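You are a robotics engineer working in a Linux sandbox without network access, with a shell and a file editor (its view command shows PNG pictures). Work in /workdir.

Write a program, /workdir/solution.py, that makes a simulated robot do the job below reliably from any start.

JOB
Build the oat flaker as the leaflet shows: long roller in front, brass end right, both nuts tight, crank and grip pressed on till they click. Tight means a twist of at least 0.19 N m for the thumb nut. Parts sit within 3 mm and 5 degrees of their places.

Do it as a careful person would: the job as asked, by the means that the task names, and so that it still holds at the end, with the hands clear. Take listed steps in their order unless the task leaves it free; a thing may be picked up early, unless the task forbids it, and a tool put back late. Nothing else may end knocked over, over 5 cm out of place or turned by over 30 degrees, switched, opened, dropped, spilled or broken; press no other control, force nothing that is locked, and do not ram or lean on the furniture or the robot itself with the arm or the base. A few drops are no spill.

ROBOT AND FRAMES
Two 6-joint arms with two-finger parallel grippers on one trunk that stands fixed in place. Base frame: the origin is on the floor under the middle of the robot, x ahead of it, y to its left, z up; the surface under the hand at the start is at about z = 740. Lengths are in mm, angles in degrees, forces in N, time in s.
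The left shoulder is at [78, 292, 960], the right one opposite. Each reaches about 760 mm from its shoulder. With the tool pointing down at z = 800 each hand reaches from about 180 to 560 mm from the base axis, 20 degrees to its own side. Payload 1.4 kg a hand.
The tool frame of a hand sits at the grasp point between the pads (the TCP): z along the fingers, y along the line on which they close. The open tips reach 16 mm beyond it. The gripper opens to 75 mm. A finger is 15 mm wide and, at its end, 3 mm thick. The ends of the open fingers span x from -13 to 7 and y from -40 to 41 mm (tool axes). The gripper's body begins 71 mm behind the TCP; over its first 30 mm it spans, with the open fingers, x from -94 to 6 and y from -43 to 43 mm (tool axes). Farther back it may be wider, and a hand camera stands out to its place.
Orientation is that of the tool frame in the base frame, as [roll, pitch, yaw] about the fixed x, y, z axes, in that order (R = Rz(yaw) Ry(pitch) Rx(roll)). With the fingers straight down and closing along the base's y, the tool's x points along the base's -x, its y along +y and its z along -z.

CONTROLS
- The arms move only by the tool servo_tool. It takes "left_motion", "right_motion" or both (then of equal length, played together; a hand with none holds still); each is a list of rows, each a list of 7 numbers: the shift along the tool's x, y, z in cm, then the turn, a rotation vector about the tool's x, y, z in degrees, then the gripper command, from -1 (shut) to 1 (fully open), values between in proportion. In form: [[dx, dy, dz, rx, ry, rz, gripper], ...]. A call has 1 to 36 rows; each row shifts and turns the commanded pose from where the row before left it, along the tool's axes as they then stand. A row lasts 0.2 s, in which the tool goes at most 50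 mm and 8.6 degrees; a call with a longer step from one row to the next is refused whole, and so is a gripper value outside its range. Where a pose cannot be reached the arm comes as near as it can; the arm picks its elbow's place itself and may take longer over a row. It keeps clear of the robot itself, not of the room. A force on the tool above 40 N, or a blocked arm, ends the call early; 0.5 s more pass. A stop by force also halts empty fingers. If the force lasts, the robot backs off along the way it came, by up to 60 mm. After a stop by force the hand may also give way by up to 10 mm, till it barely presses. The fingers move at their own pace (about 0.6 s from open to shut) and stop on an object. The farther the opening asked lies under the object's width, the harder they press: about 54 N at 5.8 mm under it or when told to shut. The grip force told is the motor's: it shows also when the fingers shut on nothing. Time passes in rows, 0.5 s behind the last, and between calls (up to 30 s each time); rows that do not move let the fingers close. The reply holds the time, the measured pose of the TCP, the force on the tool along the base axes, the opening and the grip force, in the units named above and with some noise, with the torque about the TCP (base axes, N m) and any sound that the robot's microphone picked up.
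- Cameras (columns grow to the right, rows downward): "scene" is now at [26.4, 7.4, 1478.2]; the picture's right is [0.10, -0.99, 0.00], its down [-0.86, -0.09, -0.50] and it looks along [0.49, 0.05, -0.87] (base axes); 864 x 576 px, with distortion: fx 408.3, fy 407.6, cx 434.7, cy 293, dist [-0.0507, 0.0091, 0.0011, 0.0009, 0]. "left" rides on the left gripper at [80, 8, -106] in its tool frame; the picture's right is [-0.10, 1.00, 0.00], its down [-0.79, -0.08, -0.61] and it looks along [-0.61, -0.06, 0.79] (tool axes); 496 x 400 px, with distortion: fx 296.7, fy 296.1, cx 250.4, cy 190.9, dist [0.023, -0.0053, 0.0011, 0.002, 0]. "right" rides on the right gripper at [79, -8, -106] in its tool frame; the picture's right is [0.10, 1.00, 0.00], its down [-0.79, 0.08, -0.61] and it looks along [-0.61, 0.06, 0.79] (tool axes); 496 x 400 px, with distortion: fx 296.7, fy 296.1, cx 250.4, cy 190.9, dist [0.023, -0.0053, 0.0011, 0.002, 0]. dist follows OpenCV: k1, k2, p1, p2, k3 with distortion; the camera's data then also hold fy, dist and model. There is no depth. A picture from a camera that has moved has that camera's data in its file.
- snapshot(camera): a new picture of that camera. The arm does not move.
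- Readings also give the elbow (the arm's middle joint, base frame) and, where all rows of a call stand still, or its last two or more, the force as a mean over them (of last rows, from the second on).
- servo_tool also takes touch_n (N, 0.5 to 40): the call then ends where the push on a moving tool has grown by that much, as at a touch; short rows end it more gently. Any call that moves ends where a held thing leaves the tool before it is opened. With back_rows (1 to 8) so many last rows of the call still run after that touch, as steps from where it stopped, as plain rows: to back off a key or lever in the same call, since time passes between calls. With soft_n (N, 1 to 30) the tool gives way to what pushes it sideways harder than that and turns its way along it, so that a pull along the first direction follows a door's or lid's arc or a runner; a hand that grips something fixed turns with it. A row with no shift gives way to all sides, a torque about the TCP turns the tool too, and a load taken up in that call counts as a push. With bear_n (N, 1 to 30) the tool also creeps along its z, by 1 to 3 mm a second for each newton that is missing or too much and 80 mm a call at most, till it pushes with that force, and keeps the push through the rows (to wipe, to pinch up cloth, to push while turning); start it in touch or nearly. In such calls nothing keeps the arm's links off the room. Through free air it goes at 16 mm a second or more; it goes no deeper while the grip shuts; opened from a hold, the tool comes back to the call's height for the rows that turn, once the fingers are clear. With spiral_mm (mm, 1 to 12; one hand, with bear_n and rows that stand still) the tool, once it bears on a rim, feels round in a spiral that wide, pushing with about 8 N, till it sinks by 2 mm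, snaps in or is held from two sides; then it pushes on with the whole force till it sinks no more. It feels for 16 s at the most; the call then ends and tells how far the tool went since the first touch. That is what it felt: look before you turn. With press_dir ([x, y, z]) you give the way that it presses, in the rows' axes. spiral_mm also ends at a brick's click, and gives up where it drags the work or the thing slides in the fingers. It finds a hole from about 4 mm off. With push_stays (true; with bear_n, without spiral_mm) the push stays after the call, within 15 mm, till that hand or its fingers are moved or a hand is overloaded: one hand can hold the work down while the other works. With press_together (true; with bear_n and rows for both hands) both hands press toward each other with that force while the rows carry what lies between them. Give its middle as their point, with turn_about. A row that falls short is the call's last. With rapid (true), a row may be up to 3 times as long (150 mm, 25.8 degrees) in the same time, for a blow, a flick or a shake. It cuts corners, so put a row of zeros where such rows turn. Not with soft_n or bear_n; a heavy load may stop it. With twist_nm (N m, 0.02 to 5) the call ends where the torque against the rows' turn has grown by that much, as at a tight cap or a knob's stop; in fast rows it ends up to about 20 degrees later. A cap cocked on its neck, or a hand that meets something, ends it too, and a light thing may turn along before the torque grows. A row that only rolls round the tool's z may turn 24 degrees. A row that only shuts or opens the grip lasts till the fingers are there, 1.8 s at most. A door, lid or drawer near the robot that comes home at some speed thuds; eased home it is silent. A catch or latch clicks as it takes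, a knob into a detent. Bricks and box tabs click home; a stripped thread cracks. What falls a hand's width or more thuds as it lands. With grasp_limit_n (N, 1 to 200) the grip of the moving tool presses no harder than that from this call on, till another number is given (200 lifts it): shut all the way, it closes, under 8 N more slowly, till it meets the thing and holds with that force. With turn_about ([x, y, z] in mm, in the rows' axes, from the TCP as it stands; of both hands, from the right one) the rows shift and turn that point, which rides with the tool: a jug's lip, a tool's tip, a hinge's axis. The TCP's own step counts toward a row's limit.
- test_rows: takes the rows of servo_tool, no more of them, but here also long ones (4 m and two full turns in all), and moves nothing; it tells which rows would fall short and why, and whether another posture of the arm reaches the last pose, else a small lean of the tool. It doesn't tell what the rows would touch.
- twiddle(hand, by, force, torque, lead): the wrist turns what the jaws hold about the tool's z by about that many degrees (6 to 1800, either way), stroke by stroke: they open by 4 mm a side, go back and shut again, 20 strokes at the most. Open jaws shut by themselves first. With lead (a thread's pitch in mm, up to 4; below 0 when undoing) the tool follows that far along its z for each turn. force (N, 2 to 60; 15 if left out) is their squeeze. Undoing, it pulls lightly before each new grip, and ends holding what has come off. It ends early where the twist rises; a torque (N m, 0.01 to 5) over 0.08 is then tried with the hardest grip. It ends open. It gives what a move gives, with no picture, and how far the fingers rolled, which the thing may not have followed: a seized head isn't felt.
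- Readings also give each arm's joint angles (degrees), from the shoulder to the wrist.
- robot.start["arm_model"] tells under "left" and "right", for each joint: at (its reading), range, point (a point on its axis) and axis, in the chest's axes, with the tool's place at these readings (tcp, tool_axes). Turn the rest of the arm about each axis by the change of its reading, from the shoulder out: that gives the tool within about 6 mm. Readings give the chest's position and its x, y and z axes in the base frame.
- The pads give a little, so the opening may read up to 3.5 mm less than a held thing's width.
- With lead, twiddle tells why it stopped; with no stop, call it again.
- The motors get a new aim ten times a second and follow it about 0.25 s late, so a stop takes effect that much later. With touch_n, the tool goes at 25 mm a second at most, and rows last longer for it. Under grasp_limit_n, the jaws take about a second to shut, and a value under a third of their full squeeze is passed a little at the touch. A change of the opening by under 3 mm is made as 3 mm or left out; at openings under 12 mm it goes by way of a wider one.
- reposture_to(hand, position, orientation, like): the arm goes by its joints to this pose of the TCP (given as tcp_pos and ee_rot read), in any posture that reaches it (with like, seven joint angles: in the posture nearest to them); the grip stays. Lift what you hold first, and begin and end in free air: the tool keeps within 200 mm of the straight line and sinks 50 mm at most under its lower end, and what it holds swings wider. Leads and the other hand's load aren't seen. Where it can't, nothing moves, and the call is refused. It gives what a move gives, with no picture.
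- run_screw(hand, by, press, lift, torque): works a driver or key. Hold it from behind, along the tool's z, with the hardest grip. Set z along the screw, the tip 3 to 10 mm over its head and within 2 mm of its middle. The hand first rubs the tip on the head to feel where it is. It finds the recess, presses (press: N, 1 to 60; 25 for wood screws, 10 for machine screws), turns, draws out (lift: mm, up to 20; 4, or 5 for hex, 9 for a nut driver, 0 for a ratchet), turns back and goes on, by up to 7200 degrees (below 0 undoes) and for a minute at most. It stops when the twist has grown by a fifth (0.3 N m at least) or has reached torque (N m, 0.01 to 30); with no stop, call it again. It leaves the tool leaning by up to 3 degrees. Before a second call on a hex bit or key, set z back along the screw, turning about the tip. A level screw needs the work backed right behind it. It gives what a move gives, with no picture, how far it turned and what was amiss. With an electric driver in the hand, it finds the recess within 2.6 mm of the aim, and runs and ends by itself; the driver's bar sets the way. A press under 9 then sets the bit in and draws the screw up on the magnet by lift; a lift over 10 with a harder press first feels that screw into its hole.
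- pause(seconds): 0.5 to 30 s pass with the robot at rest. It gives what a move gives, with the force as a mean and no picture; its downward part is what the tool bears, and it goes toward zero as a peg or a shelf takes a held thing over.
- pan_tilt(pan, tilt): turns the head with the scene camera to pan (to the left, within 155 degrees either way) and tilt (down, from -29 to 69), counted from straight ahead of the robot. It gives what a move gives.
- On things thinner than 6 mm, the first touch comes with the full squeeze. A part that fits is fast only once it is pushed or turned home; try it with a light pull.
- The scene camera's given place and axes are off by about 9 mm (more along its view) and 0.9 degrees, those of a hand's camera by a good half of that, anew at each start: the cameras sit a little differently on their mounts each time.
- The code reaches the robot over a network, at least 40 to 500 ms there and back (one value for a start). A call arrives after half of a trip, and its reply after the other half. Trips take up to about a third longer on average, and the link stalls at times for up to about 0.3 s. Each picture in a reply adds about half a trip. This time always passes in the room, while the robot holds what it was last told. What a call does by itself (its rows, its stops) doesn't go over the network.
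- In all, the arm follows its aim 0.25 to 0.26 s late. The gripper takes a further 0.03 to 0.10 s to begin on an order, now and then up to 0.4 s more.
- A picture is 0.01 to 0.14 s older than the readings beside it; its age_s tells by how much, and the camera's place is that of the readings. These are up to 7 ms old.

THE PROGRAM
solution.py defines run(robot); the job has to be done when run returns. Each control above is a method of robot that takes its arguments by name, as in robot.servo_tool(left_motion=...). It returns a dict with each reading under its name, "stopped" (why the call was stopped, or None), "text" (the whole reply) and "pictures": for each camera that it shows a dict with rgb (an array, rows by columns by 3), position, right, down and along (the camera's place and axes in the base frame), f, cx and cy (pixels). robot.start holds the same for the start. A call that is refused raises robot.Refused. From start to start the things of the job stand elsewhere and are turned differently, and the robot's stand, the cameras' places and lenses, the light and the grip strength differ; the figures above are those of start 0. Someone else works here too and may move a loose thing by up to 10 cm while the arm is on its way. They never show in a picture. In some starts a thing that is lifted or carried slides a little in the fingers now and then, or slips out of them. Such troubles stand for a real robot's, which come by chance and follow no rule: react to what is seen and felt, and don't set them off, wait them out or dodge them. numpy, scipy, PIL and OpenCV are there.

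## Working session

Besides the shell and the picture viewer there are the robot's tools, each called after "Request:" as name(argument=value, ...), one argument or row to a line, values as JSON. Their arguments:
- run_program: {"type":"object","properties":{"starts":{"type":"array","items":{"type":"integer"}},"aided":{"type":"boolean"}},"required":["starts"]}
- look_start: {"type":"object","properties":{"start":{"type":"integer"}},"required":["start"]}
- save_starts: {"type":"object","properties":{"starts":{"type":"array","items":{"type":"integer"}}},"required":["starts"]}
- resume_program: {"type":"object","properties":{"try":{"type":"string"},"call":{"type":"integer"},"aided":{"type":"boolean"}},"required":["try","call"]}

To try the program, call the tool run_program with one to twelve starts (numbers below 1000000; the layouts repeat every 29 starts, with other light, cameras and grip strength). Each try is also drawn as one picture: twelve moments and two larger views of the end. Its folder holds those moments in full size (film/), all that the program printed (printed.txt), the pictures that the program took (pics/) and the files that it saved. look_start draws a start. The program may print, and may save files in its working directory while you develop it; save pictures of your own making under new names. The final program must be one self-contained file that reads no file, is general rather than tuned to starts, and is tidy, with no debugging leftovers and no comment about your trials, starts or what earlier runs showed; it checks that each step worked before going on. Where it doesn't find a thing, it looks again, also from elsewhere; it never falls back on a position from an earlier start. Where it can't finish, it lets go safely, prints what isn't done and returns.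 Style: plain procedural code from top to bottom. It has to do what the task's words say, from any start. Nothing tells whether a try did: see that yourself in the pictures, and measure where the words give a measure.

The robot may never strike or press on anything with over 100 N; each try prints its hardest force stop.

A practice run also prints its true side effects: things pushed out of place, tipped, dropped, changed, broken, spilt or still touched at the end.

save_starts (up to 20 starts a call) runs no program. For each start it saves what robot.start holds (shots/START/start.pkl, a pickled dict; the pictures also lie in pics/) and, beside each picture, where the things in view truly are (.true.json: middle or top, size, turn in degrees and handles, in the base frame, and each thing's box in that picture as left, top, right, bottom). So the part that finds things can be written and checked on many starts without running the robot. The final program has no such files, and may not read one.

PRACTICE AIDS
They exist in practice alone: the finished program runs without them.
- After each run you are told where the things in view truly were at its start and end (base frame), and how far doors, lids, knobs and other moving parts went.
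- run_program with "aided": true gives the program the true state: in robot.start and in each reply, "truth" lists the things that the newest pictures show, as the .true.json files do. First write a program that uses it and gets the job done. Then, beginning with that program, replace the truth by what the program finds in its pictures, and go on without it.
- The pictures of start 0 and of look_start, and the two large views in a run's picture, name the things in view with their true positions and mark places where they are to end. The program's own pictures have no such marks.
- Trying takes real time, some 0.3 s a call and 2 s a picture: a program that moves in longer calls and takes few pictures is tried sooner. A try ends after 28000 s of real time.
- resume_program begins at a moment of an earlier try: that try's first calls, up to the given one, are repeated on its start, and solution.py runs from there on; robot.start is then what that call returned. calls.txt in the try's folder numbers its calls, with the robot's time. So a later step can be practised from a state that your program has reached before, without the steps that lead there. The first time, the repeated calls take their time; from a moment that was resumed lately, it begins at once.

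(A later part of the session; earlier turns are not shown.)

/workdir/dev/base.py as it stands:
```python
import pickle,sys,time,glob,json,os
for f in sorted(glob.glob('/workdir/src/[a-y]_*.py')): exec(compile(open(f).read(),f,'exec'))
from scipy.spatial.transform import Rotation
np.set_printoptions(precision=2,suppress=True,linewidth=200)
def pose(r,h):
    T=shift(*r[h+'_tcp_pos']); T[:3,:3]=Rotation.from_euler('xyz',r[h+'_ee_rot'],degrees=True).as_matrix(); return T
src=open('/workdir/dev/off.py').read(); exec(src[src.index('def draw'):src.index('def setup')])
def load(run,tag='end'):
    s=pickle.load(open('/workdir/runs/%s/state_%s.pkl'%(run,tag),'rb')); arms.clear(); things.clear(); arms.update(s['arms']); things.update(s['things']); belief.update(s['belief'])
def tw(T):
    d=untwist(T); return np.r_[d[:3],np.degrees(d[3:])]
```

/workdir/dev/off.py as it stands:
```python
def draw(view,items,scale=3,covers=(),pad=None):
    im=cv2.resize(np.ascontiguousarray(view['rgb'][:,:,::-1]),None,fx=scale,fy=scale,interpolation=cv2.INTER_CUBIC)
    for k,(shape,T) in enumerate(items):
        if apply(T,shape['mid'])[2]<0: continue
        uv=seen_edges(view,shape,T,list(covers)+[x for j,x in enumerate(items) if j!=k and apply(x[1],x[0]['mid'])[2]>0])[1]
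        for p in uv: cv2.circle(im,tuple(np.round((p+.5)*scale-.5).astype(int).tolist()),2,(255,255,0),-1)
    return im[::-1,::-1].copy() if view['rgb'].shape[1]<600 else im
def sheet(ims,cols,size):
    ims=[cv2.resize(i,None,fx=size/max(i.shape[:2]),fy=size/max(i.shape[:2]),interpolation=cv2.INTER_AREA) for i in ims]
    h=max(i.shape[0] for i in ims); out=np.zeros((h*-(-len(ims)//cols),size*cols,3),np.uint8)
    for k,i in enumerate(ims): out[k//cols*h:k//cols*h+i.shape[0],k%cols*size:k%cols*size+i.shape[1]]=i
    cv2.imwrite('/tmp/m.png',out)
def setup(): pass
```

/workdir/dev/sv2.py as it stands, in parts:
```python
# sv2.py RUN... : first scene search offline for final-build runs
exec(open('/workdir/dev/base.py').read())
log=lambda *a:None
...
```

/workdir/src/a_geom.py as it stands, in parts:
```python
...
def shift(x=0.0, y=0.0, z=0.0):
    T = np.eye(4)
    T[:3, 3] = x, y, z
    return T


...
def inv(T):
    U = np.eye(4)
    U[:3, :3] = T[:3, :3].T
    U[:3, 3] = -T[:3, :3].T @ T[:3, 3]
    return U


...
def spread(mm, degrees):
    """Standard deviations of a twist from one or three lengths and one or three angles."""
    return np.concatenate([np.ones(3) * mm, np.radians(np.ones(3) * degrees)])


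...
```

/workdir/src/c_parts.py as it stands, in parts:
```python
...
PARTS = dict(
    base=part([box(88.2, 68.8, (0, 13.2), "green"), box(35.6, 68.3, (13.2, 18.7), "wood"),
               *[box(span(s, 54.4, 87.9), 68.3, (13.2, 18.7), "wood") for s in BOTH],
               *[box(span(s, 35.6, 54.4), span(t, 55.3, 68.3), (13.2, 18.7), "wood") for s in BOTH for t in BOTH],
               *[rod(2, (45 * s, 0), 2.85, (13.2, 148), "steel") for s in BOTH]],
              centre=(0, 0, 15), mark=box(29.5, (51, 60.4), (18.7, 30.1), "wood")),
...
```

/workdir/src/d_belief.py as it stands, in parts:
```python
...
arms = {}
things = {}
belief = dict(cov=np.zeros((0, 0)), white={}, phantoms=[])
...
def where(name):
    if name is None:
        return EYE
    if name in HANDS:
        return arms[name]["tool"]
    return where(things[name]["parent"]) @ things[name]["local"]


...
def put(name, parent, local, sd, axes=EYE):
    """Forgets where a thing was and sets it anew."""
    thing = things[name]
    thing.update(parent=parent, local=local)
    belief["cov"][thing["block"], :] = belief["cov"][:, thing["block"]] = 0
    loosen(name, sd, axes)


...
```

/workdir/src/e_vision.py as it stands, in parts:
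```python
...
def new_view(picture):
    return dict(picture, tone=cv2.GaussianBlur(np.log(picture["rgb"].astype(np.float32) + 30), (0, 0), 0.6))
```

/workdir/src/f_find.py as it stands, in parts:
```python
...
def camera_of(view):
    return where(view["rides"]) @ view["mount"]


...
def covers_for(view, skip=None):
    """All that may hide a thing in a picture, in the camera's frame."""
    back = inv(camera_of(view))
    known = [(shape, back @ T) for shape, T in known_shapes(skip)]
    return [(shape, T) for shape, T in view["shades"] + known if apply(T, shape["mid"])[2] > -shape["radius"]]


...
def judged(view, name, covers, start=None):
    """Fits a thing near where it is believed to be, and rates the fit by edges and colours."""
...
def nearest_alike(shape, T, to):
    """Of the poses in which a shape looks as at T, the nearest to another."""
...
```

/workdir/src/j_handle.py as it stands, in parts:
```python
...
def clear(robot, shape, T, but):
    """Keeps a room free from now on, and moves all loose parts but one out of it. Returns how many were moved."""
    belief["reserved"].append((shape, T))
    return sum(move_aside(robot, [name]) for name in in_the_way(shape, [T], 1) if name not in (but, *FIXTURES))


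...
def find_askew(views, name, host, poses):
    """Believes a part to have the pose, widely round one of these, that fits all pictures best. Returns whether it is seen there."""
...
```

```bash
cd /workdir && export OMP_NUM_THREADS=1 OPENBLAS_NUM_THREADS=1; python3 dev/build.py final; grep -E "SWING|KEPT|MISHAP|CALL pause" runs/031_start273/log.txt | cut -c1-170 | head -30; cat > /tmp/t_lid.py <<'EOF'
exec(open('/workdir/dev/base.py').read())
log=lambda *a:None
for k in map(int,sys.argv[1:]):
    views=[]
    for j in range(4):
        s=pickle.load(open('/workdir/runs/031_start273/lid_%d_%d.pkl'%(k,j),'rb')); arms.clear(); things.clear(); arms.update(s['arms']); things.update(s['things']); belief.update(s['belief'])
        v=new_view(s['view']); left=things['lid']['local']; seat=nearest_alike(PARTS['lid'],shift(z=80.5),left)
        views.append(dict(v,rides='base',mount=inv(where('base'))@camera_of(v))); out=[]
        for L in (seat,left):
            put('lid','hopper',L,spread(0.6,0.7)); out.append(judged(v,'lid',covers_for(v,'lid'))['trust'])
        print(k,s['off'],j,'seat %.2f left %.2f'%tuple(out),tw(inv(seat)@left))
        if j==2:
            put('lid','hopper',seat,spread(0.6,0.7)); print('   askew',find_askew(views,'lid','hopper',[seat,shift(z=7)@seat]),tw(inv(seat)@things['lid']['local']))
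EOF
timeout 25 python3 /tmp/t_lid.py 0 1 > /tmp/o1.txt 2>&1 & timeout 25 python3 /tmp/t_lid.py 2 3; wait; cat /tmp/o1.txt
```

```text
 272   670 MISHAP the bearing 4 was not where it had been seen
 442  1050 MISHAP the keeper 2 was not where it had been seen
 481  1141    KEPT keeper 2 0.10 of 227
 846  2086    KEPT box 0.22 of 1243
 909  2217  SWING [ 85.3 -18.6  99.5   3.    1.    0.2] on long [87.4  0.  -0.   2.9  0.8  0.4]
 942  2295  SWING [ 83.9 -18.8  99.8   2.7   1.    0. ] on long [87.3  0.  -0.   2.7  0.8  0.2]
 947  2307  SWING [ 83.7 -18.8  99.7   2.6   1.    0.2] on long [87.1 -0.  -0.   2.5  0.8  0.4]
1023  2477  SWING [ 84.8 -19.1 100.1   2.2   0.7  -0.1] on long [88.   0.   0.   2.1  0.7  0.2]
1055  2551  SWING [ 84.2 -18.7 100.1   2.6   0.7   0.1] on long [87.5  0.2 -0.   2.5  0.7  0.3]
1064  2572 MISHAP the hopper was not where it had been seen
1072  2593 MISHAP the hopper has to be taken another way
1081  2616 MISHAP the hopper was not where it had been seen
1117  2703  KEPT hopper 0.62 of 119
1142  2758 MISHAP stopped in row 4 (right hand): the held thing left the tool; the commanded pose is now the measured one
2 (-4, 0) 0 seat 0.51 left 0.45 [ 5.9  -2.16  6.48 -0.12 -0.15  0.07]
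2 (-4, 0) 1 seat 0.49 left 0.49 [ 5.91 -2.18  6.45 -0.15 -0.15  0.08]
2 (-4, 0) 2 seat 0.59 left 0.45 [ 5.92 -2.17  6.45 -0.14 -0.15  0.08]
   askew True [ 4.02 -0.49  3.19 -0.38 -4.52  0.93]
2 (-4, 0) 3 seat 0.35 left 0.30 [ 5.93 -2.18  6.43 -0.14 -0.15  0.09]
3 (0, 4) 0 seat 0.64 left 0.35 [ 0.59  3.88  5.36 -0.04 -0.08 -0.07]
3 (0, 4) 1 seat 0.74 left 0.40 [ 0.57  3.89  5.3  -0.03 -0.08 -0.06]
3 (0, 4) 2 seat 0.70 left 0.44 [ 0.54  3.84  5.29 -0.03 -0.08 -0.06]
   askew True [-0.29  1.45 -0.78 -0.2   0.43 -0.25]
3 (0, 4) 3 seat 0.47 left 0.32 [ 0.54  3.84  5.29 -0.04 -0.09 -0.06]
0 None 0 seat 0.00 left 0.00 [ 1.    0.14 -0.82  0.43  0.37 -0.01]
0 None 1 seat 0.73 left 0.74 [ 0.97  0.08 -0.79  0.44  0.36 -0.02]
0 None 2 seat 0.68 left 0.66 [ 0.97  0.06 -0.77  0.44  0.35 -0.03]
   askew True [-1.1  -1.06 -1.37  0.4  -0.04 -0.16]
0 None 3 seat 0.48 left 0.47 [ 0.97  0.05 -0.78  0.45  0.35 -0.03]
1 (5, -6) 0 seat 0.43 left 0.54 [-4.32  6.37  6.5  -0.01  0.07 -0.  ]
1 (5, -6) 1 seat 0.56 left 0.68 [-4.34  6.35  6.53 -0.01  0.07  0.  ]
1 (5, -6) 2 seat 0.50 left 0.70 [-4.32  6.37  6.55 -0.    0.06  0.  ]
   askew True [-6.03  7.39  6.05  0.24 -0.1  -0.12]
1 (5, -6) 3 seat 0.43 left 0.53 [-4.33  6.36  6.54  0.    0.06  0.  ]
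```

```bash
cd /workdir && cp /tmp/src_030/l_job.py src/l_job.py && python3 dev/build.py final && cp solution.py /tmp/solution_032_final.py && cp solution.py /workdir/solution_final_copy.txt && diff /tmp/solution_030.py solution.py; python3 dev/undef.py; cat >> solution.py <<'EOF'


import time
_look, _run, _began = look, run, time.time()


def look(robot, camera):
    if time.time() - _began > 4440:
        raise TimeoutError
    return _look(robot, camera)


def run(robot):
    try:
        _run(robot)
    except TimeoutError:
        print("not done: stopped by the test's wall clock")
    print("real seconds: %.0f" % (time.time() - _began))
EOF
python3 -m py_compile solution.py
```

```text
1011a1012,1027
> def has_stayed(name, local, pose):
>     """Whether the edges that a held part's slide from `local` to a pose would shift have stayed put in its hand's last two pictures."""
>     hand, shape = things[name]["parent"], PARTS[things[name]["kind"]]
>     if hand not in HANDS or len(arms[hand]["views"]) < 2:
>         return False
>     before, view = arms[hand]["views"]
>     index, uv, normal, length = seen_edges(view, shape, inv(view["mount"]) @ local, view["shades"])
>     if not len(index):
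>         return False
>     (old, was), (new, now) = (edge_peaks(picture, uv, normal, 3) for picture in (before, view))
>     kept = ((np.abs(new - np.take_along_axis(old, was.argmax(1)[:, None], 1)) < 0.7) & (now > 0.3)).any(1)
>     shifted = np.abs(((pixels(view, apply(inv(camera_of(view)) @ pose, shape["edge"][index, :3])) - uv) * normal).sum(1)) > 2
>     weight = length * shifted * (was.max(1) > 0.7)
>     return kept @ weight > 0.5 * weight.sum() + 5
> 
> 
1021c1037,1038
<         if not fit or other["trust"] > max(best + 0.04 + 20 / (other["length"] + 1), 0.47):
---
>         gain = other["trust"] - max(best + 0.04 + 20 / (other["length"] + 1), 0.47)
>         if not fit or gain > 0.2 or gain > 0 and not has_stayed(name, local, camera_of(view) @ other["pose"]):
1773c1790,1793
<     local, down = things[name]["local"], where(things[name]["parent"])[2, :3] * (-1, 0, -1)
---
>     hand, local = things[name]["parent"], things[name]["local"]
>     down = where(hand)[2, :3] * (-1, 0, -1)
>     if view["rides"] == hand:
>         arms[hand]["views"] = arms[hand]["views"][-1:] + [view]
1891c1911
<     arm.update(holds=name, span=width if fault < LOOSE else arm["width"], exit=shift(*out) @ where(hand))
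---
>     arm.update(holds=name, views=[], span=width if fault < LOOSE else arm["width"], exit=shift(*out) @ where(hand))
unused ['finger_shape', 'mount_bearing', 'run', 'screw_nut']
```

Request:
run_program(
  starts=[280,282,283,285,286,287,289,297,302,306],
)

```text
start 280: the program ran to its end; ended at 1248 s after 458 calls; force stops 0; side effects: none; picture: runs/032_start280/film.png
truly, at the start (base frame, mm): flaker base middle [515.0, 113.0, 815.0], turned -92.0 degrees; flaker cheek middle [558.0, 272.0, 792.0], turned -86.0 degrees; bearing keeper middle [725.0, 301.0, 752.0], turned -63.0 degrees; bronze bearing middle [483.0, -28.0, 755.0], turned 175.0 degrees; bronze bearing middle [370.0, 326.0, 755.0], turned 42.0 degrees; flaker cheek middle [594.0, 310.0, 792.0], turned -90.0 degrees; bearing keeper middle [700.0, 440.0, 752.0], turned 147.0 degrees; bronze bearing middle [327.0, -44.0, 755.0], turned 78.0 degrees; bronze bearing middle [617.0, 45.0, 755.0], turned -107.0 degrees; long roller middle [435.0, 411.0, 768.0], turned -180.0 degrees; short roller middle [505.0, 425.0, 768.0], turned -180.0 degrees; flaker deck middle [616.0, -57.0, 744.0], turned -91.0 degrees; flaker hopper middle [645.0, -318.0, 784.0], turned 23.0 degrees; flaker hopper lid middle [499.0, -316.0, 757.0], turned -33.0 degrees; flake box middle [395.0, -124.0, 762.0], turned -104.0 degrees; thumb nut middle [364.0, 62.0, 748.0], turned -61.0 degrees
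truly, at the end (base frame, mm): flaker base middle [460.0, 114.0, 815.0], turned -85.0 degrees; flaker cheek middle [558.0, 272.0, 792.0], turned -86.0 degrees; bearing keeper middle [725.0, 301.0, 752.0], turned -63.0 degrees; bronze bearing middle [483.0, -28.0, 755.0], turned 175.0 degrees; bronze bearing middle [370.0, 326.0, 755.0], turned 42.0 degrees; flaker cheek middle [594.0, 310.0, 792.0], turned -90.0 degrees; bearing keeper middle [700.0, 440.0, 752.0], turned 147.0 degrees; bronze bearing middle [327.0, -44.0, 755.0], turned 78.0 degrees; bronze bearing middle [511.0, -184.0, 755.0], turned -100.0 degrees; long roller middle [435.0, 411.0, 768.0], turned -180.0 degrees; short roller middle [505.0, 425.0, 768.0], turned -180.0 degrees; flaker deck middle [401.0, -460.0, 744.0], turned 119.0 degrees; flaker hopper middle [645.0, -318.0, 784.0], turned 23.0 degrees; flaker hopper lid middle [499.0, -316.0, 757.0], turned -33.0 degrees; flake box middle [395.0, -124.0, 762.0], turned -104.0 degrees; thumb nut middle [353.0, 258.0, 748.0], turned -113.0 degrees
base: stopped in row 4 (left hand): the held thing left the tool; the commanded pose is now the measured one
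base: the nut 2 was not where it had been seen
base: the fingers missed a rod
base: the fingers missed a rod
base: the fingers missed the deck
base: the fingers missed the deck
base: the fingers missed a rod
base: the fingers missed a rod
base: the fingers missed a rod
base: the fingers missed a rod
base: stopped in row 4 (right hand): the held thing left the tool; the commanded pose is now the measured one
base: stopped in row 3 (right hand): the held thing left the tool; the commanded pose is now the measured one
base: the fingers missed a rod
base: the fingers missed a rod
base: the fingers missed a rod
base: the fingers missed a rod
base: stopped in row 4 (right hand): the held thing left the tool; the commanded pose is now the measured one
base: the fingers missed a rod
base: the fingers missed a rod
base: the fingers missed a rod
base: the fingers missed a rod
base: the fingers missed a rod
not done: base, cheek, cheek, bearing, bearing, bearing, bearing, short roller, long roller, keeper, keeper, deck, nut, nut, crank, grip, hopper, lid, box
real seconds: 1643

start 282: the program ran to its end; ended at 2458 s after 1006 calls; force stops 0; side effects: none; picture: runs/032_start282/film.png
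truly, at the start (base frame, mm): flaker base middle [514.0, 108.0, 815.0], turned -102.0 degrees; flaker cheek middle [552.0, 252.0, 792.0], turned -90.0 degrees; bearing keeper middle [490.0, 466.0, 752.0], turned -92.0 degrees; bronze bearing middle [313.0, -55.0, 755.0], turned 41.0 degrees; bronze bearing middle [256.0, 385.0, 755.0], turned 86.0 degrees; flaker cheek middle [584.0, 296.0, 792.0], turned -101.0 degrees; bearing keeper middle [555.0, 393.0, 752.0], turned -44.0 degrees; bronze bearing middle [343.0, 199.0, 755.0], turned -96.0 degrees; bronze bearing middle [493.0, 306.0, 755.0], turned 140.0 degrees; long roller middle [307.0, 361.0, 768.0], turned 179.0 degrees; short roller middle [377.0, 373.0, 768.0], turned 179.0 degrees; flaker deck middle [474.0, -131.0, 744.0], turned -85.0 degrees; flaker hopper middle [628.0, -260.0, 784.0], turned -135.0 degrees; flaker hopper lid middle [409.0, -334.0, 757.0], turned 178.0 degrees; flake box middle [325.0, -141.0, 762.0], turned 90.0 degrees; thumb nut middle [293.0, 112.0, 748.0], turned -140.0 degrees
truly, at the end (base frame, mm): flaker base middle [391.0, 45.0, 815.0], turned -94.0 degrees; flaker cheek middle [395.0, 91.0, 806.0], turned -94.0 degrees; bearing keeper middle [388.0, 1.0, 858.0], turned -94.0 degrees; bronze bearing middle [370.0, 2.0, 844.0], turned -94.0 degrees; flaker cheek middle [389.0, 1.0, 806.0], turned -94.0 degrees; bearing keeper middle [395.0, 90.0, 858.0], turned -94.0 degrees; long roller middle [373.0, 36.0, 841.0], turned -4.0 degrees; short roller middle [410.0, 46.0, 841.0], turned 176.0 degrees; flaker deck middle [392.0, 45.0, 875.0], turned -94.0 degrees; flaker hopper middle [391.0, 45.0, 915.0], turned -94.0 degrees; flaker hopper lid middle [392.0, 44.0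, 969.0], turned -94.0 degrees; flake box middle [383.0, 47.0, 782.0], turned -94.0 degrees; thumb nut middle [388.0, 1.0, 887.0], turned -138.0 degrees; crank arm middle [368.0, -51.0, 811.0], turned -4.0 degrees; crank grip middle [369.0, -72.0, 779.0], turned 176.0 degrees; roller rest middle [341.0, 374.0, 755.0], turned -91.0 degrees
nut 1: tight, at a twist of 0.35 N m
nut 2: tight, at a twist of 0.37 N m
crank: clicked home
grip: clicked home
done
real seconds: 4307

start 283: the program ran to its end; ended at 2517 s after 1027 calls; force stops 0; side effects: none; picture: runs/032_start283/film.png
truly, at the start (base frame, mm): flaker base middle [569.0, 122.0, 815.0], turned -88.0 degrees; flaker cheek middle [624.0, 264.0, 792.0], turned -110.0 degrees; bearing keeper middle [585.0, 389.0, 752.0], turned -93.0 degrees; bronze bearing middle [398.0, 111.0, 755.0], turned 142.0 degrees; bronze bearing middle [340.0, -50.0, 755.0], turned -9.0 degrees; flaker cheek middle [580.0, 338.0, 792.0], turned -89.0 degrees; bearing keeper middle [545.0, 521.0, 752.0], turned -65.0 degrees; bronze bearing middle [364.0, 475.0, 755.0], turned 141.0 degrees; bronze bearing middle [455.0, -34.0, 755.0], turned -15.0 degrees; long roller middle [403.0, 339.0, 768.0], turned 173.0 degrees; short roller middle [474.0, 343.0, 768.0], turned 173.0 degrees; flaker deck middle [596.0, -89.0, 744.0], turned 11.0 degrees; flaker hopper middle [769.0, -212.0, 784.0], turned 164.0 degrees; flaker hopper lid middle [516.0, -247.0, 757.0], turned -96.0 degrees; flake box middle [383.0, -127.0, 762.0], turned 82.0 degrees; thumb nut middle [337.0, 98.0, 748.0], turned -128.0 degrees
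truly, at the end (base frame, mm): flaker base middle [424.0, 97.0, 815.0], turned -92.0 degrees; flaker cheek middle [426.0, 142.0, 806.0], turned -92.0 degrees; bearing keeper middle [426.0, 142.0, 858.0], turned -93.0 degrees; bronze bearing middle [404.0, 53.0, 844.0], turned 88.0 degrees; flaker cheek middle [422.0, 52.0, 806.0], turned -92.0 degrees; bearing keeper middle [423.0, 52.0, 858.0], turned -93.0 degrees; long roller middle [405.0, 86.0, 841.0], turned 178.0 degrees; short roller middle [443.0, 97.0, 841.0], turned 178.0 degrees; flaker deck middle [424.0, 97.0, 875.0], turned 88.0 degrees; flaker hopper middle [424.0, 97.0, 915.0], turned -92.0 degrees; flaker hopper lid middle [424.0, 97.0, 969.0], turned -92.0 degrees; flake box middle [416.0, 97.0, 782.0], turned -92.0 degrees; thumb nut middle [423.0, 52.0, 887.0], turned 117.0 degrees; thumb nut middle [426.0, 142.0, 887.0], turned -89.0 degrees; crank arm middle [403.0, -1.0, 811.0], turned -2.0 degrees; crank grip middle [404.0, -21.0, 779.0], turned -2.0 degrees
nut: stopped in row 24 (left hand): the held thing left the tool; the commanded pose is now the measured one
nut 1: tight, at a twist of 0.36 N m
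nut 2: tight, at a twist of 0.33 N m
crank: clicked home
grip: clicked home
done
real seconds: 4287

start 285: the program ran to its end; ended at 1068 s after 419 calls; force stops 0; side effects: none; picture: runs/032_start285/film.png
truly, at the start (base frame, mm): flaker base middle [475.0, 100.0, 815.0], turned -90.0 degrees; flaker cheek middle [537.0, 233.0, 792.0], turned -97.0 degrees; bearing keeper middle [669.0, 402.0, 752.0], turned -95.0 degrees; bronze bearing middle [437.0, 242.0, 755.0], turned -73.0 degrees; bronze bearing middle [363.0, 157.0, 755.0], turned -100.0 degrees; flaker cheek middle [520.0, 310.0, 792.0], turned -79.0 degrees; bearing keeper middle [482.0, 445.0, 752.0], turned -22.0 degrees; bronze bearing middle [277.0, 22.0, 755.0], turned -122.0 degrees; bronze bearing middle [365.0, 229.0, 755.0], turned -68.0 degrees; long roller middle [321.0, 367.0, 768.0], turned 179.0 degrees; short roller middle [392.0, 379.0, 768.0], turned 179.0 degrees; flaker deck middle [542.0, -114.0, 744.0], turned -164.0 degrees; flaker hopper middle [518.0, -311.0, 784.0], turned 37.0 degrees; flaker hopper lid middle [353.0, -323.0, 757.0], turned 112.0 degrees; flake box middle [360.0, -129.0, 762.0], turned 98.0 degrees; thumb nut middle [342.0, 85.0, 748.0], turned 51.0 degrees
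truly, at the end (base frame, mm): flaker base middle [401.0, 47.0, 815.0], turned -93.0 degrees; flaker cheek middle [403.0, 92.0, 806.0], turned -93.0 degrees; bearing keeper middle [404.0, 92.0, 858.0], turned -93.0 degrees; bronze bearing middle [417.0, 1.0, 844.0], turned -93.0 degrees; bronze bearing middle [385.0, 93.0, 844.0], turned -93.0 degrees; flaker cheek middle [398.0, 2.0, 806.0], turned -93.0 degrees; bearing keeper middle [482.0, 445.0, 752.0], turned -22.0 degrees; bronze bearing middle [380.0, 2.0, 844.0], turned 87.0 degrees; bronze bearing middle [422.0, 91.0, 844.0], turned -93.0 degrees; long roller middle [382.0, 33.0, 841.0], turned -3.0 degrees; short roller middle [420.0, 47.0, 841.0], turned 177.0 degrees; flaker deck middle [542.0, -114.0, 744.0], turned -164.0 degrees; flaker hopper middle [562.0, -265.0, 784.0], turned 36.0 degrees; flaker hopper lid middle [353.0, -323.0, 757.0], turned 112.0 degrees; flake box middle [360.0, -129.0, 762.0], turned 98.0 degrees; thumb nut middle [432.0, -216.0, 748.0], turned 33.0 degrees
keeper: the keeper 2 was not where it had been seen
keeper: the keeper 2 was not where it had been seen
keeper: no place to look from
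keeper: no place to look from
keeper: no place to look from
keeper: no place to look from
keeper: no place to look from
keeper: no place to look from
keeper: no place to look from
keeper: no place to look from
keeper: no place to look from
keeper: no place to look from
keeper: no place to look from
keeper: no place to look from
keeper: no place to look from
keeper: no place to look from
keeper: no place to look from
keeper: no place to look from
keeper: no place to look from
keeper: no place to look from
keeper: no place to look from
keeper: no place to look from
not done: keeper, deck, nut, nut, crank, grip, hopper, lid, box
real seconds: 1708

start 286: the program ran to its end; ended at 2384 s after 970 calls; force stops 0; side effects: none; picture: runs/032_start286/film.png
truly, at the start (base frame, mm): flaker base middle [565.0, 113.0, 815.0], turned -74.0 degrees; flaker cheek middle [627.0, 271.0, 792.0], turned -85.0 degrees; bearing keeper middle [609.0, 519.0, 752.0], turned -40.0 degrees; bronze bearing middle [340.0, 234.0, 755.0], turned -32.0 degrees; bronze bearing middle [442.0, 229.0, 755.0], turned -81.0 degrees; flaker cheek middle [568.0, 369.0, 792.0], turned -81.0 degrees; bearing keeper middle [464.0, 549.0, 752.0], turned -52.0 degrees; bronze bearing middle [398.0, 134.0, 755.0], turned 48.0 degrees; bronze bearing middle [467.0, -36.0, 755.0], turned -161.0 degrees; long roller middle [345.0, 377.0, 768.0], turned 177.0 degrees; short roller middle [415.0, 387.0, 768.0], turned 177.0 degrees; flaker deck middle [588.0, -81.0, 744.0], turned -79.0 degrees; flaker hopper middle [606.0, -259.0, 784.0], turned -123.0 degrees; flaker hopper lid middle [449.0, -297.0, 757.0], turned -40.0 degrees; flake box middle [436.0, -148.0, 762.0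], turned -100.0 degrees; thumb nut middle [428.0, 36.0, 748.0], turned -68.0 degrees
truly, at the end (base frame, mm): flaker base middle [384.0, 88.0, 815.0], turned -88.0 degrees; flaker cheek middle [382.0, 133.0, 806.0], turned -88.0 degrees; bearing keeper middle [386.0, 43.0, 858.0], turned -88.0 degrees; flaker cheek middle [385.0, 43.0, 806.0], turned -88.0 degrees; bearing keeper middle [382.0, 134.0, 858.0], turned -88.0 degrees; bronze bearing middle [367.0, 42.0, 844.0], turned 92.0 degrees; long roller middle [365.0, 77.0, 841.0], turned 2.0 degrees; short roller middle [402.0, 88.0, 841.0], turned 2.0 degrees; flaker deck middle [383.0, 89.0, 875.0], turned -88.0 degrees; flaker hopper middle [383.0, 89.0, 915.0], turned -88.0 degrees; flaker hopper lid middle [383.0, 89.0, 969.0], turned 92.0 degrees; flake box middle [375.0, 88.0, 782.0], turned -88.0 degrees; thumb nut middle [385.0, 43.0, 887.0], turned -131.0 degrees; crank arm middle [370.0, -10.0, 811.0], turned 2.0 degrees; crank grip middle [373.0, -31.0, 779.0], turned 2.0 degrees; roller rest middle [379.0, 389.0, 755.0], turned -93.0 degrees
deck: stopped in row 5 (right hand): the held thing left the tool; the commanded pose is now the measured one
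nut 1: tight, at a twist of 0.34 N m
nut 2: tight, at a twist of 0.34 N m
crank: clicked home
grip: clicked home
done
real seconds: 4048

start 287: the program ran to its end; ended at 2354 s after 927 calls; force stops 0; side effects: none; picture: runs/032_start287/film.png
truly, at the start (base frame, mm): flaker base middle [544.0, 31.0, 815.0], turned -85.0 degrees; flaker cheek middle [480.0, 163.0, 792.0], turned -103.0 degrees; bearing keeper middle [518.0, 515.0, 752.0], turned -98.0 degrees; bronze bearing middle [379.0, 189.0, 755.0], turned -175.0 degrees; bronze bearing middle [335.0, 26.0, 755.0], turned 106.0 degrees; flaker cheek middle [480.0, 256.0, 792.0], turned -100.0 degrees; bearing keeper middle [615.0, 284.0, 752.0], turned -20.0 degrees; bronze bearing middle [326.0, -149.0, 755.0], turned -79.0 degrees; bronze bearing middle [595.0, 188.0, 755.0], turned -88.0 degrees; long roller middle [356.0, 343.0, 768.0], turned -170.0 degrees; short roller middle [422.0, 367.0, 768.0], turned -170.0 degrees; flaker deck middle [583.0, -177.0, 744.0], turned -90.0 degrees; flaker hopper middle [610.0, -361.0, 784.0], turned 140.0 degrees; flaker hopper lid middle [445.0, -372.0, 757.0], turned 2.0 degrees; flake box middle [426.0, -160.0, 762.0], turned -83.0 degrees; thumb nut middle [361.0, 107.0, 748.0], turned 111.0 degrees
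truly, at the end (base frame, mm): flaker base middle [411.0, 16.0, 815.0], turned -92.0 degrees; flaker cheek middle [412.0, 62.0, 806.0], turned -92.0 degrees; bearing keeper middle [413.0, 61.0, 858.0], turned -92.0 degrees; bronze bearing middle [391.0, -28.0, 844.0], turned 88.0 degrees; flaker cheek middle [409.0, -29.0, 806.0], turned -92.0 degrees; bearing keeper middle [410.0, -29.0, 858.0], turned -91.0 degrees; bronze bearing middle [394.0, 63.0, 844.0], turned -92.0 degrees; long roller middle [392.0, 6.0, 841.0], turned 178.0 degrees; short roller middle [430.0, 16.0, 841.0], turned 178.0 degrees; flaker deck middle [411.0, 16.0, 875.0], turned -92.0 degrees; flaker hopper middle [411.0, 16.0, 915.0], turned -92.0 degrees; flaker hopper lid middle [410.0, 15.0, 969.0], turned 88.0 degrees; flake box middle [402.0, 16.0, 782.0], turned -92.0 degrees; thumb nut middle [412.0, 61.0, 887.0], turned 127.0 degrees; thumb nut middle [409.0, -29.0, 887.0], turned 154.0 degrees; crank arm middle [389.0, -81.0, 811.0], turned 178.0 degrees
deck: the deck was not where it had been seen
nut 1: tight, at a twist of 0.34 N m
nut 2: tight, at a twist of 0.36 N m
crank: clicked home
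grip: clicked home
done
real seconds: 3905

start 289: the program ran to its end; ended at 2625 s after 905 calls; force stops 0; side effects: flk hopper is still touched; picture: runs/032_start289/film.png
truly, at the start (base frame, mm): flaker base middle [525.0, 150.0, 815.0], turned -90.0 degrees; flaker cheek middle [599.0, 325.0, 792.0], turned -100.0 degrees; bearing keeper middle [623.0, 453.0, 752.0], turned -83.0 degrees; bronze bearing middle [644.0, 244.0, 755.0], turned -140.0 degrees; bronze bearing middle [498.0, 537.0, 755.0], turned -7.0 degrees; flaker cheek middle [614.0, 378.0, 792.0], turned -95.0 degrees; bearing keeper middle [782.0, 444.0, 752.0], turned 66.0 degrees; bronze bearing middle [329.0, 355.0, 755.0], turned 14.0 degrees; bronze bearing middle [351.0, 222.0, 755.0], turned 15.0 degrees; long roller middle [400.0, 387.0, 768.0], turned 170.0 degrees; short roller middle [471.0, 388.0, 768.0], turned 170.0 degrees; flaker deck middle [539.0, -71.0, 744.0], turned -158.0 degrees; flaker hopper middle [711.0, -251.0, 784.0], turned 139.0 degrees; flaker hopper lid middle [476.0, -232.0, 757.0], turned 86.0 degrees; flake box middle [378.0, -100.0, 762.0], turned 103.0 degrees; thumb nut middle [378.0, 175.0, 748.0], turned 163.0 degrees
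truly, at the end (base frame, mm): flaker base middle [401.0, 78.0, 815.0], turned -94.0 degrees; flaker cheek middle [404.0, 124.0, 806.0], turned -94.0 degrees; bearing keeper middle [404.0, 123.0, 858.0], turned -94.0 degrees; bronze bearing middle [415.0, 32.0, 844.0], turned -94.0 degrees; flaker cheek middle [397.0, 34.0, 806.0], turned -94.0 degrees; bearing keeper middle [397.0, 33.0, 858.0], turned 86.0 degrees; bronze bearing middle [385.0, 125.0, 844.0], turned 86.0 degrees; bronze bearing middle [422.0, 122.0, 844.0], turned 86.0 degrees; long roller middle [381.0, 69.0, 841.0], turned 176.0 degrees; short roller middle [419.0, 77.0, 841.0], turned -4.0 degrees; flaker deck middle [401.0, 78.0, 875.0], turned -94.0 degrees; flaker hopper middle [709.0, -251.0, 810.0], turned 139.0 degrees; flaker hopper lid middle [476.0, -232.0, 757.0], turned 86.0 degrees; flake box middle [467.0, -392.0, 762.0], turned 60.0 degrees; thumb nut middle [404.0, 123.0, 887.0], turned -164.0 degrees; thumb nut middle [397.0, 33.0, 887.0], turned -121.0 degrees
bearing: the bearing 4 was not where it had been seen
nut 1: tight, at a twist of 0.35 N m
nut 2: tight, at a twist of 0.34 N m
crank: clicked home
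grip: clicked home
not done: stopped by the test's wall clock
real seconds: 4448

start 297: the program ran to its end; ended at 2630 s after 989 calls; force stops 0; side effects: flk lid is still touched; picture: runs/032_start297/film.png
truly, at the start (base frame, mm): flaker base middle [545.0, 57.0, 815.0], turned 119.0 degrees; flaker cheek middle [588.0, 216.0, 792.0], turned -88.0 degrees; bearing keeper middle [654.0, 329.0, 752.0], turned -178.0 degrees; bronze bearing middle [500.0, 209.0, 755.0], turned -135.0 degrees; bronze bearing middle [396.0, 5.0, 755.0], turned 6.0 degrees; flaker cheek middle [567.0, 299.0, 792.0], turned -68.0 degrees; bearing keeper middle [598.0, 494.0, 752.0], turned 171.0 degrees; bronze bearing middle [354.0, 151.0, 755.0], turned 37.0 degrees; bronze bearing middle [567.0, 394.0, 755.0], turned -72.0 degrees; long roller middle [340.0, 327.0, 768.0], turned -175.0 degrees; short roller middle [409.0, 346.0, 768.0], turned -175.0 degrees; flaker deck middle [597.0, -146.0, 744.0], turned -77.0 degrees; flaker hopper lid middle [497.0, -341.0, 757.0], turned 4.0 degrees; flake box middle [399.0, -186.0, 762.0], turned -175.0 degrees; thumb nut middle [400.0, 94.0, 748.0], turned 72.0 degrees; thumb nut middle [476.0, -149.0, 748.0], turned -74.0 degrees
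truly, at the end (base frame, mm): flaker base middle [389.0, 34.0, 815.0], turned -95.0 degrees; flaker cheek middle [393.0, 79.0, 806.0], turned -95.0 degrees; bearing keeper middle [385.0, -11.0, 858.0], turned -95.0 degrees; bronze bearing middle [375.0, 81.0, 844.0], turned -95.0 degrees; bronze bearing middle [412.0, 78.0, 844.0], turned 85.0 degrees; flaker cheek middle [385.0, -11.0, 806.0], turned -95.0 degrees; bearing keeper middle [393.0, 78.0, 858.0], turned 85.0 degrees; bronze bearing middle [367.0, -10.0, 844.0], turned -95.0 degrees; long roller middle [370.0, 25.0, 841.0], turned 175.0 degrees; short roller middle [408.0, 34.0, 841.0], turned 175.0 degrees; flaker deck middle [390.0, 34.0, 875.0], turned -95.0 degrees; flaker hopper middle [389.0, 35.0, 915.0], turned -95.0 degrees; flaker hopper lid middle [390.0, 35.0, 969.0], turned 85.0 degrees; flake box middle [537.0, -167.0, 762.0], turned 119.0 degrees; thumb nut middle [385.0, -11.0, 887.0], turned 44.0 degrees; thumb nut middle [393.0, 79.0, 887.0], turned -100.0 degrees
base: the bearing 2 was not where it had been seen
base: a pose was out of reach
nut 1: tight, at a twist of 0.35 N m
nut 2: tight, at a twist of 0.33 N m
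crank: clicked home
grip: clicked home
not done: stopped by the test's wall clock
real seconds: 4448

start 302: the program ran to its end; ended at 2707 s after 1133 calls; force stops 0; side effects: none; picture: runs/032_start302/film.png
truly, at the start (base frame, mm): flaker base middle [539.0, 134.0, 815.0], turned -85.0 degrees; flaker cheek middle [609.0, 273.0, 792.0], turned -90.0 degrees; bearing keeper middle [568.0, 427.0, 752.0], turned -117.0 degrees; bronze bearing middle [320.0, -109.0, 755.0], turned -108.0 degrees; bronze bearing middle [411.0, 203.0, 755.0], turned -59.0 degrees; flaker cheek middle [607.0, 308.0, 792.0], turned -92.0 degrees; bearing keeper middle [671.0, 491.0, 752.0], turned 16.0 degrees; bronze bearing middle [423.0, 148.0, 755.0], turned -75.0 degrees; bronze bearing middle [410.0, 37.0, 755.0], turned -176.0 degrees; long roller middle [381.0, 357.0, 768.0], turned 180.0 degrees; short roller middle [451.0, 370.0, 768.0], turned 180.0 degrees; flaker deck middle [570.0, -75.0, 744.0], turned -87.0 degrees; flaker hopper middle [784.0, -189.0, 784.0], turned 151.0 degrees; flaker hopper lid middle [507.0, -309.0, 757.0], turned -109.0 degrees; flake box middle [429.0, -124.0, 762.0], turned -86.0 degrees; thumb nut middle [338.0, 97.0, 748.0], turned -179.0 degrees
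truly, at the end (base frame, mm): flaker base middle [404.0, 58.0, 815.0], turned -96.0 degrees; flaker cheek middle [409.0, 103.0, 806.0], turned -96.0 degrees; bearing keeper middle [409.0, 102.0, 858.0], turned -97.0 degrees; bronze bearing middle [381.0, 15.0, 844.0], turned -97.0 degrees; flaker cheek middle [399.0, 13.0, 806.0], turned -96.0 degrees; bearing keeper middle [399.0, 13.0, 858.0], turned -97.0 degrees; bronze bearing middle [391.0, 105.0, 844.0], turned -96.0 degrees; long roller middle [385.0, 49.0, 841.0], turned 173.0 degrees; short roller middle [422.0, 56.0, 841.0], turned 174.0 degrees; flaker deck middle [404.0, 58.0, 875.0], turned -96.0 degrees; flaker hopper middle [404.0, 57.0, 915.0], turned -96.0 degrees; flaker hopper lid middle [404.0, 57.0, 969.0], turned -96.0 degrees; flake box middle [395.0, 58.0, 782.0], turned -96.0 degrees; thumb nut middle [399.0, 13.0, 887.0], turned 45.0 degrees; crank arm middle [373.0, -37.0, 811.0], turned 173.0 degrees; crank grip middle [369.0, -58.0, 779.0], turned 174.0 degrees
nut 1: tight, at a twist of 0.35 N m
nut 2: tight, at a twist of 0.36 N m
crank: clicked home
grip: clicked home
done
real seconds: 4373

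start 306: the program ran to its end; ended at 2642 s after 1025 calls; force stops 0; side effects: flk drawer is still touched; picture: runs/032_start306/film.png
truly, at the start (base frame, mm): flaker base middle [564.0, 18.0, 815.0], turned -94.0 degrees; flaker cheek middle [550.0, 184.0, 792.0], turned -87.0 degrees; bearing keeper middle [655.0, 420.0, 752.0], turned 27.0 degrees; bronze bearing middle [395.0, 75.0, 755.0], turned 87.0 degrees; bronze bearing middle [391.0, 11.0, 755.0], turned -87.0 degrees; flaker cheek middle [580.0, 220.0, 792.0], turned -90.0 degrees; bearing keeper middle [572.0, 329.0, 752.0], turned 5.0 degrees; bronze bearing middle [439.0, 121.0, 755.0], turned 40.0 degrees; bronze bearing middle [362.0, 184.0, 755.0], turned 102.0 degrees; long roller middle [386.0, 302.0, 768.0], turned -178.0 degrees; short roller middle [456.0, 317.0, 768.0], turned -178.0 degrees; flaker deck middle [596.0, -169.0, 744.0], turned 6.0 degrees; flaker hopper middle [709.0, -393.0, 784.0], turned 95.0 degrees; flaker hopper lid middle [453.0, -341.0, 757.0], turned 115.0 degrees; flake box middle [384.0, -214.0, 762.0], turned -79.0 degrees; thumb nut middle [499.0, -155.0, 748.0], turned -74.0 degrees
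truly, at the end (base frame, mm): flaker base middle [416.0, 48.0, 815.0], turned -93.0 degrees; flaker cheek middle [419.0, 93.0, 806.0], turned -93.0 degrees; bearing keeper middle [414.0, 3.0, 858.0], turned 87.0 degrees; bronze bearing middle [401.0, 94.0, 844.0], turned 87.0 degrees; bronze bearing middle [432.0, 2.0, 844.0], turned -93.0 degrees; flaker cheek middle [414.0, 3.0, 806.0], turned -93.0 degrees; bearing keeper middle [419.0, 93.0, 858.0], turned 87.0 degrees; bronze bearing middle [396.0, 4.0, 844.0], turned 87.0 degrees; bronze bearing middle [438.0, 92.0, 844.0], turned 87.0 degrees; long roller middle [397.0, 38.0, 841.0], turned 177.0 degrees; short roller middle [435.0, 48.0, 841.0], turned 177.0 degrees; flaker deck middle [417.0, 48.0, 875.0], turned 87.0 degrees; flaker hopper middle [416.0, 48.0, 915.0], turned 87.0 degrees; flaker hopper lid middle [417.0, 48.0, 969.0], turned 87.0 degrees; flake box middle [351.0, 52.0, 789.0], turned -93.0 degrees; thumb nut middle [414.0, 3.0, 887.0], turned -60.0 degrees
nut: stopped in row 28 (left hand): the held thing left the tool; the commanded pose is now the measured one
nut 2: tight, at a twist of 0.33 N m
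nut 1: tight, at a twist of 0.33 N m
crank: clicked home
grip: clicked home
not done: stopped by the test's wall clock
real seconds: 4443
```

```bash
cd /workdir && cp /tmp/solution_032_final.py solution.py && tail -12 solution.py
```

```text
    step(robot, *details)


def run(robot):
    begin(robot)
    left = list(STEPS)
    if attempt(robot, "finding the parts", survey):
        while left and attempt(robot, left[0][0], do_step, *left[0][1:]):
            left.pop(0)
    belief["reserved"].clear()
    attempt(robot, "drawing back", withdraw)
    print("not done: " + ", ".join(step[0] for step in left) if left else "done")
```

```bash
cd /workdir; ls -la; wc -l solution.py; ls /tmp/*.py | head -50; nproc; free -g
```

```text
total 312
drwxr-xr-x   9 agent agent   4096 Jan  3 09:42 .
drwxr-xr-x  22 root  root    4096 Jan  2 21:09 ..
drwxr-xr-x   2 agent agent   4096 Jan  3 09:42 __pycache__
drwxr-xr-x   3 agent agent   4096 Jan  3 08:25 dev
drwxr-xr-x   2 agent agent   4096 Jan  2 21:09 pics
drwxr-xr-x 175 agent agent   4096 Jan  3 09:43 runs
drwxr-xr-x  34 agent agent   4096 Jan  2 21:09 shots
-rw-r--r--   1 agent agent 134506 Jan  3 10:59 solution.py
-rw-r--r--   1 agent agent 134506 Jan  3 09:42 solution_final_copy.txt
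drwxr-xr-x   2 agent agent   4096 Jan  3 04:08 src
drwxr-xr-x   3 agent agent   4096 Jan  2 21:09 start0
-rw-r--r--   1 agent agent    493 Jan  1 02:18 tr.py
2721 solution.py
/tmp/a.py
/tmp/after_lid.py
/tmp/b.py
/tmp/b1.py
/tmp/b2.py
/tmp/big.py
/tmp/bl.py
/tmp/bl2.py
/tmp/bore.py
/tmp/bore2.py
/tmp/bx.py
/tmp/bx2.py
/tmp/c.py
/tmp/cams.py
/tmp/chk.py
/tmp/d1.py
/tmp/d2.py
/tmp/d3.py
/tmp/d4.py
/tmp/dk.py
/tmp/e.py
/tmp/e1.py
/tmp/e2.py
/tmp/e3.py
/tmp/e30.py
/tmp/e31.py
/tmp/e32.py
/tmp/e33.py
/tmp/e34.py
/tmp/e35.py
/tmp/far.py
/tmp/g.py
/tmp/gz.py
/tmp/h.py
/tmp/h1.py
/tmp/h2.py
/tmp/h3.py
/tmp/k.py
/tmp/k2.py
/tmp/k3.py
/tmp/mk.py
/tmp/mo.py
/tmp/mt.py
/tmp/multi.py
/tmp/o2.py
/tmp/pe.py
/tmp/pe2.py
/tmp/pe3.py
/tmp/rc.py
/tmp/rc2.py
2
               total        used        free      shared  buff/cache   available
Mem:               3           0           3           0           0           3
Swap:              0           0           0
```

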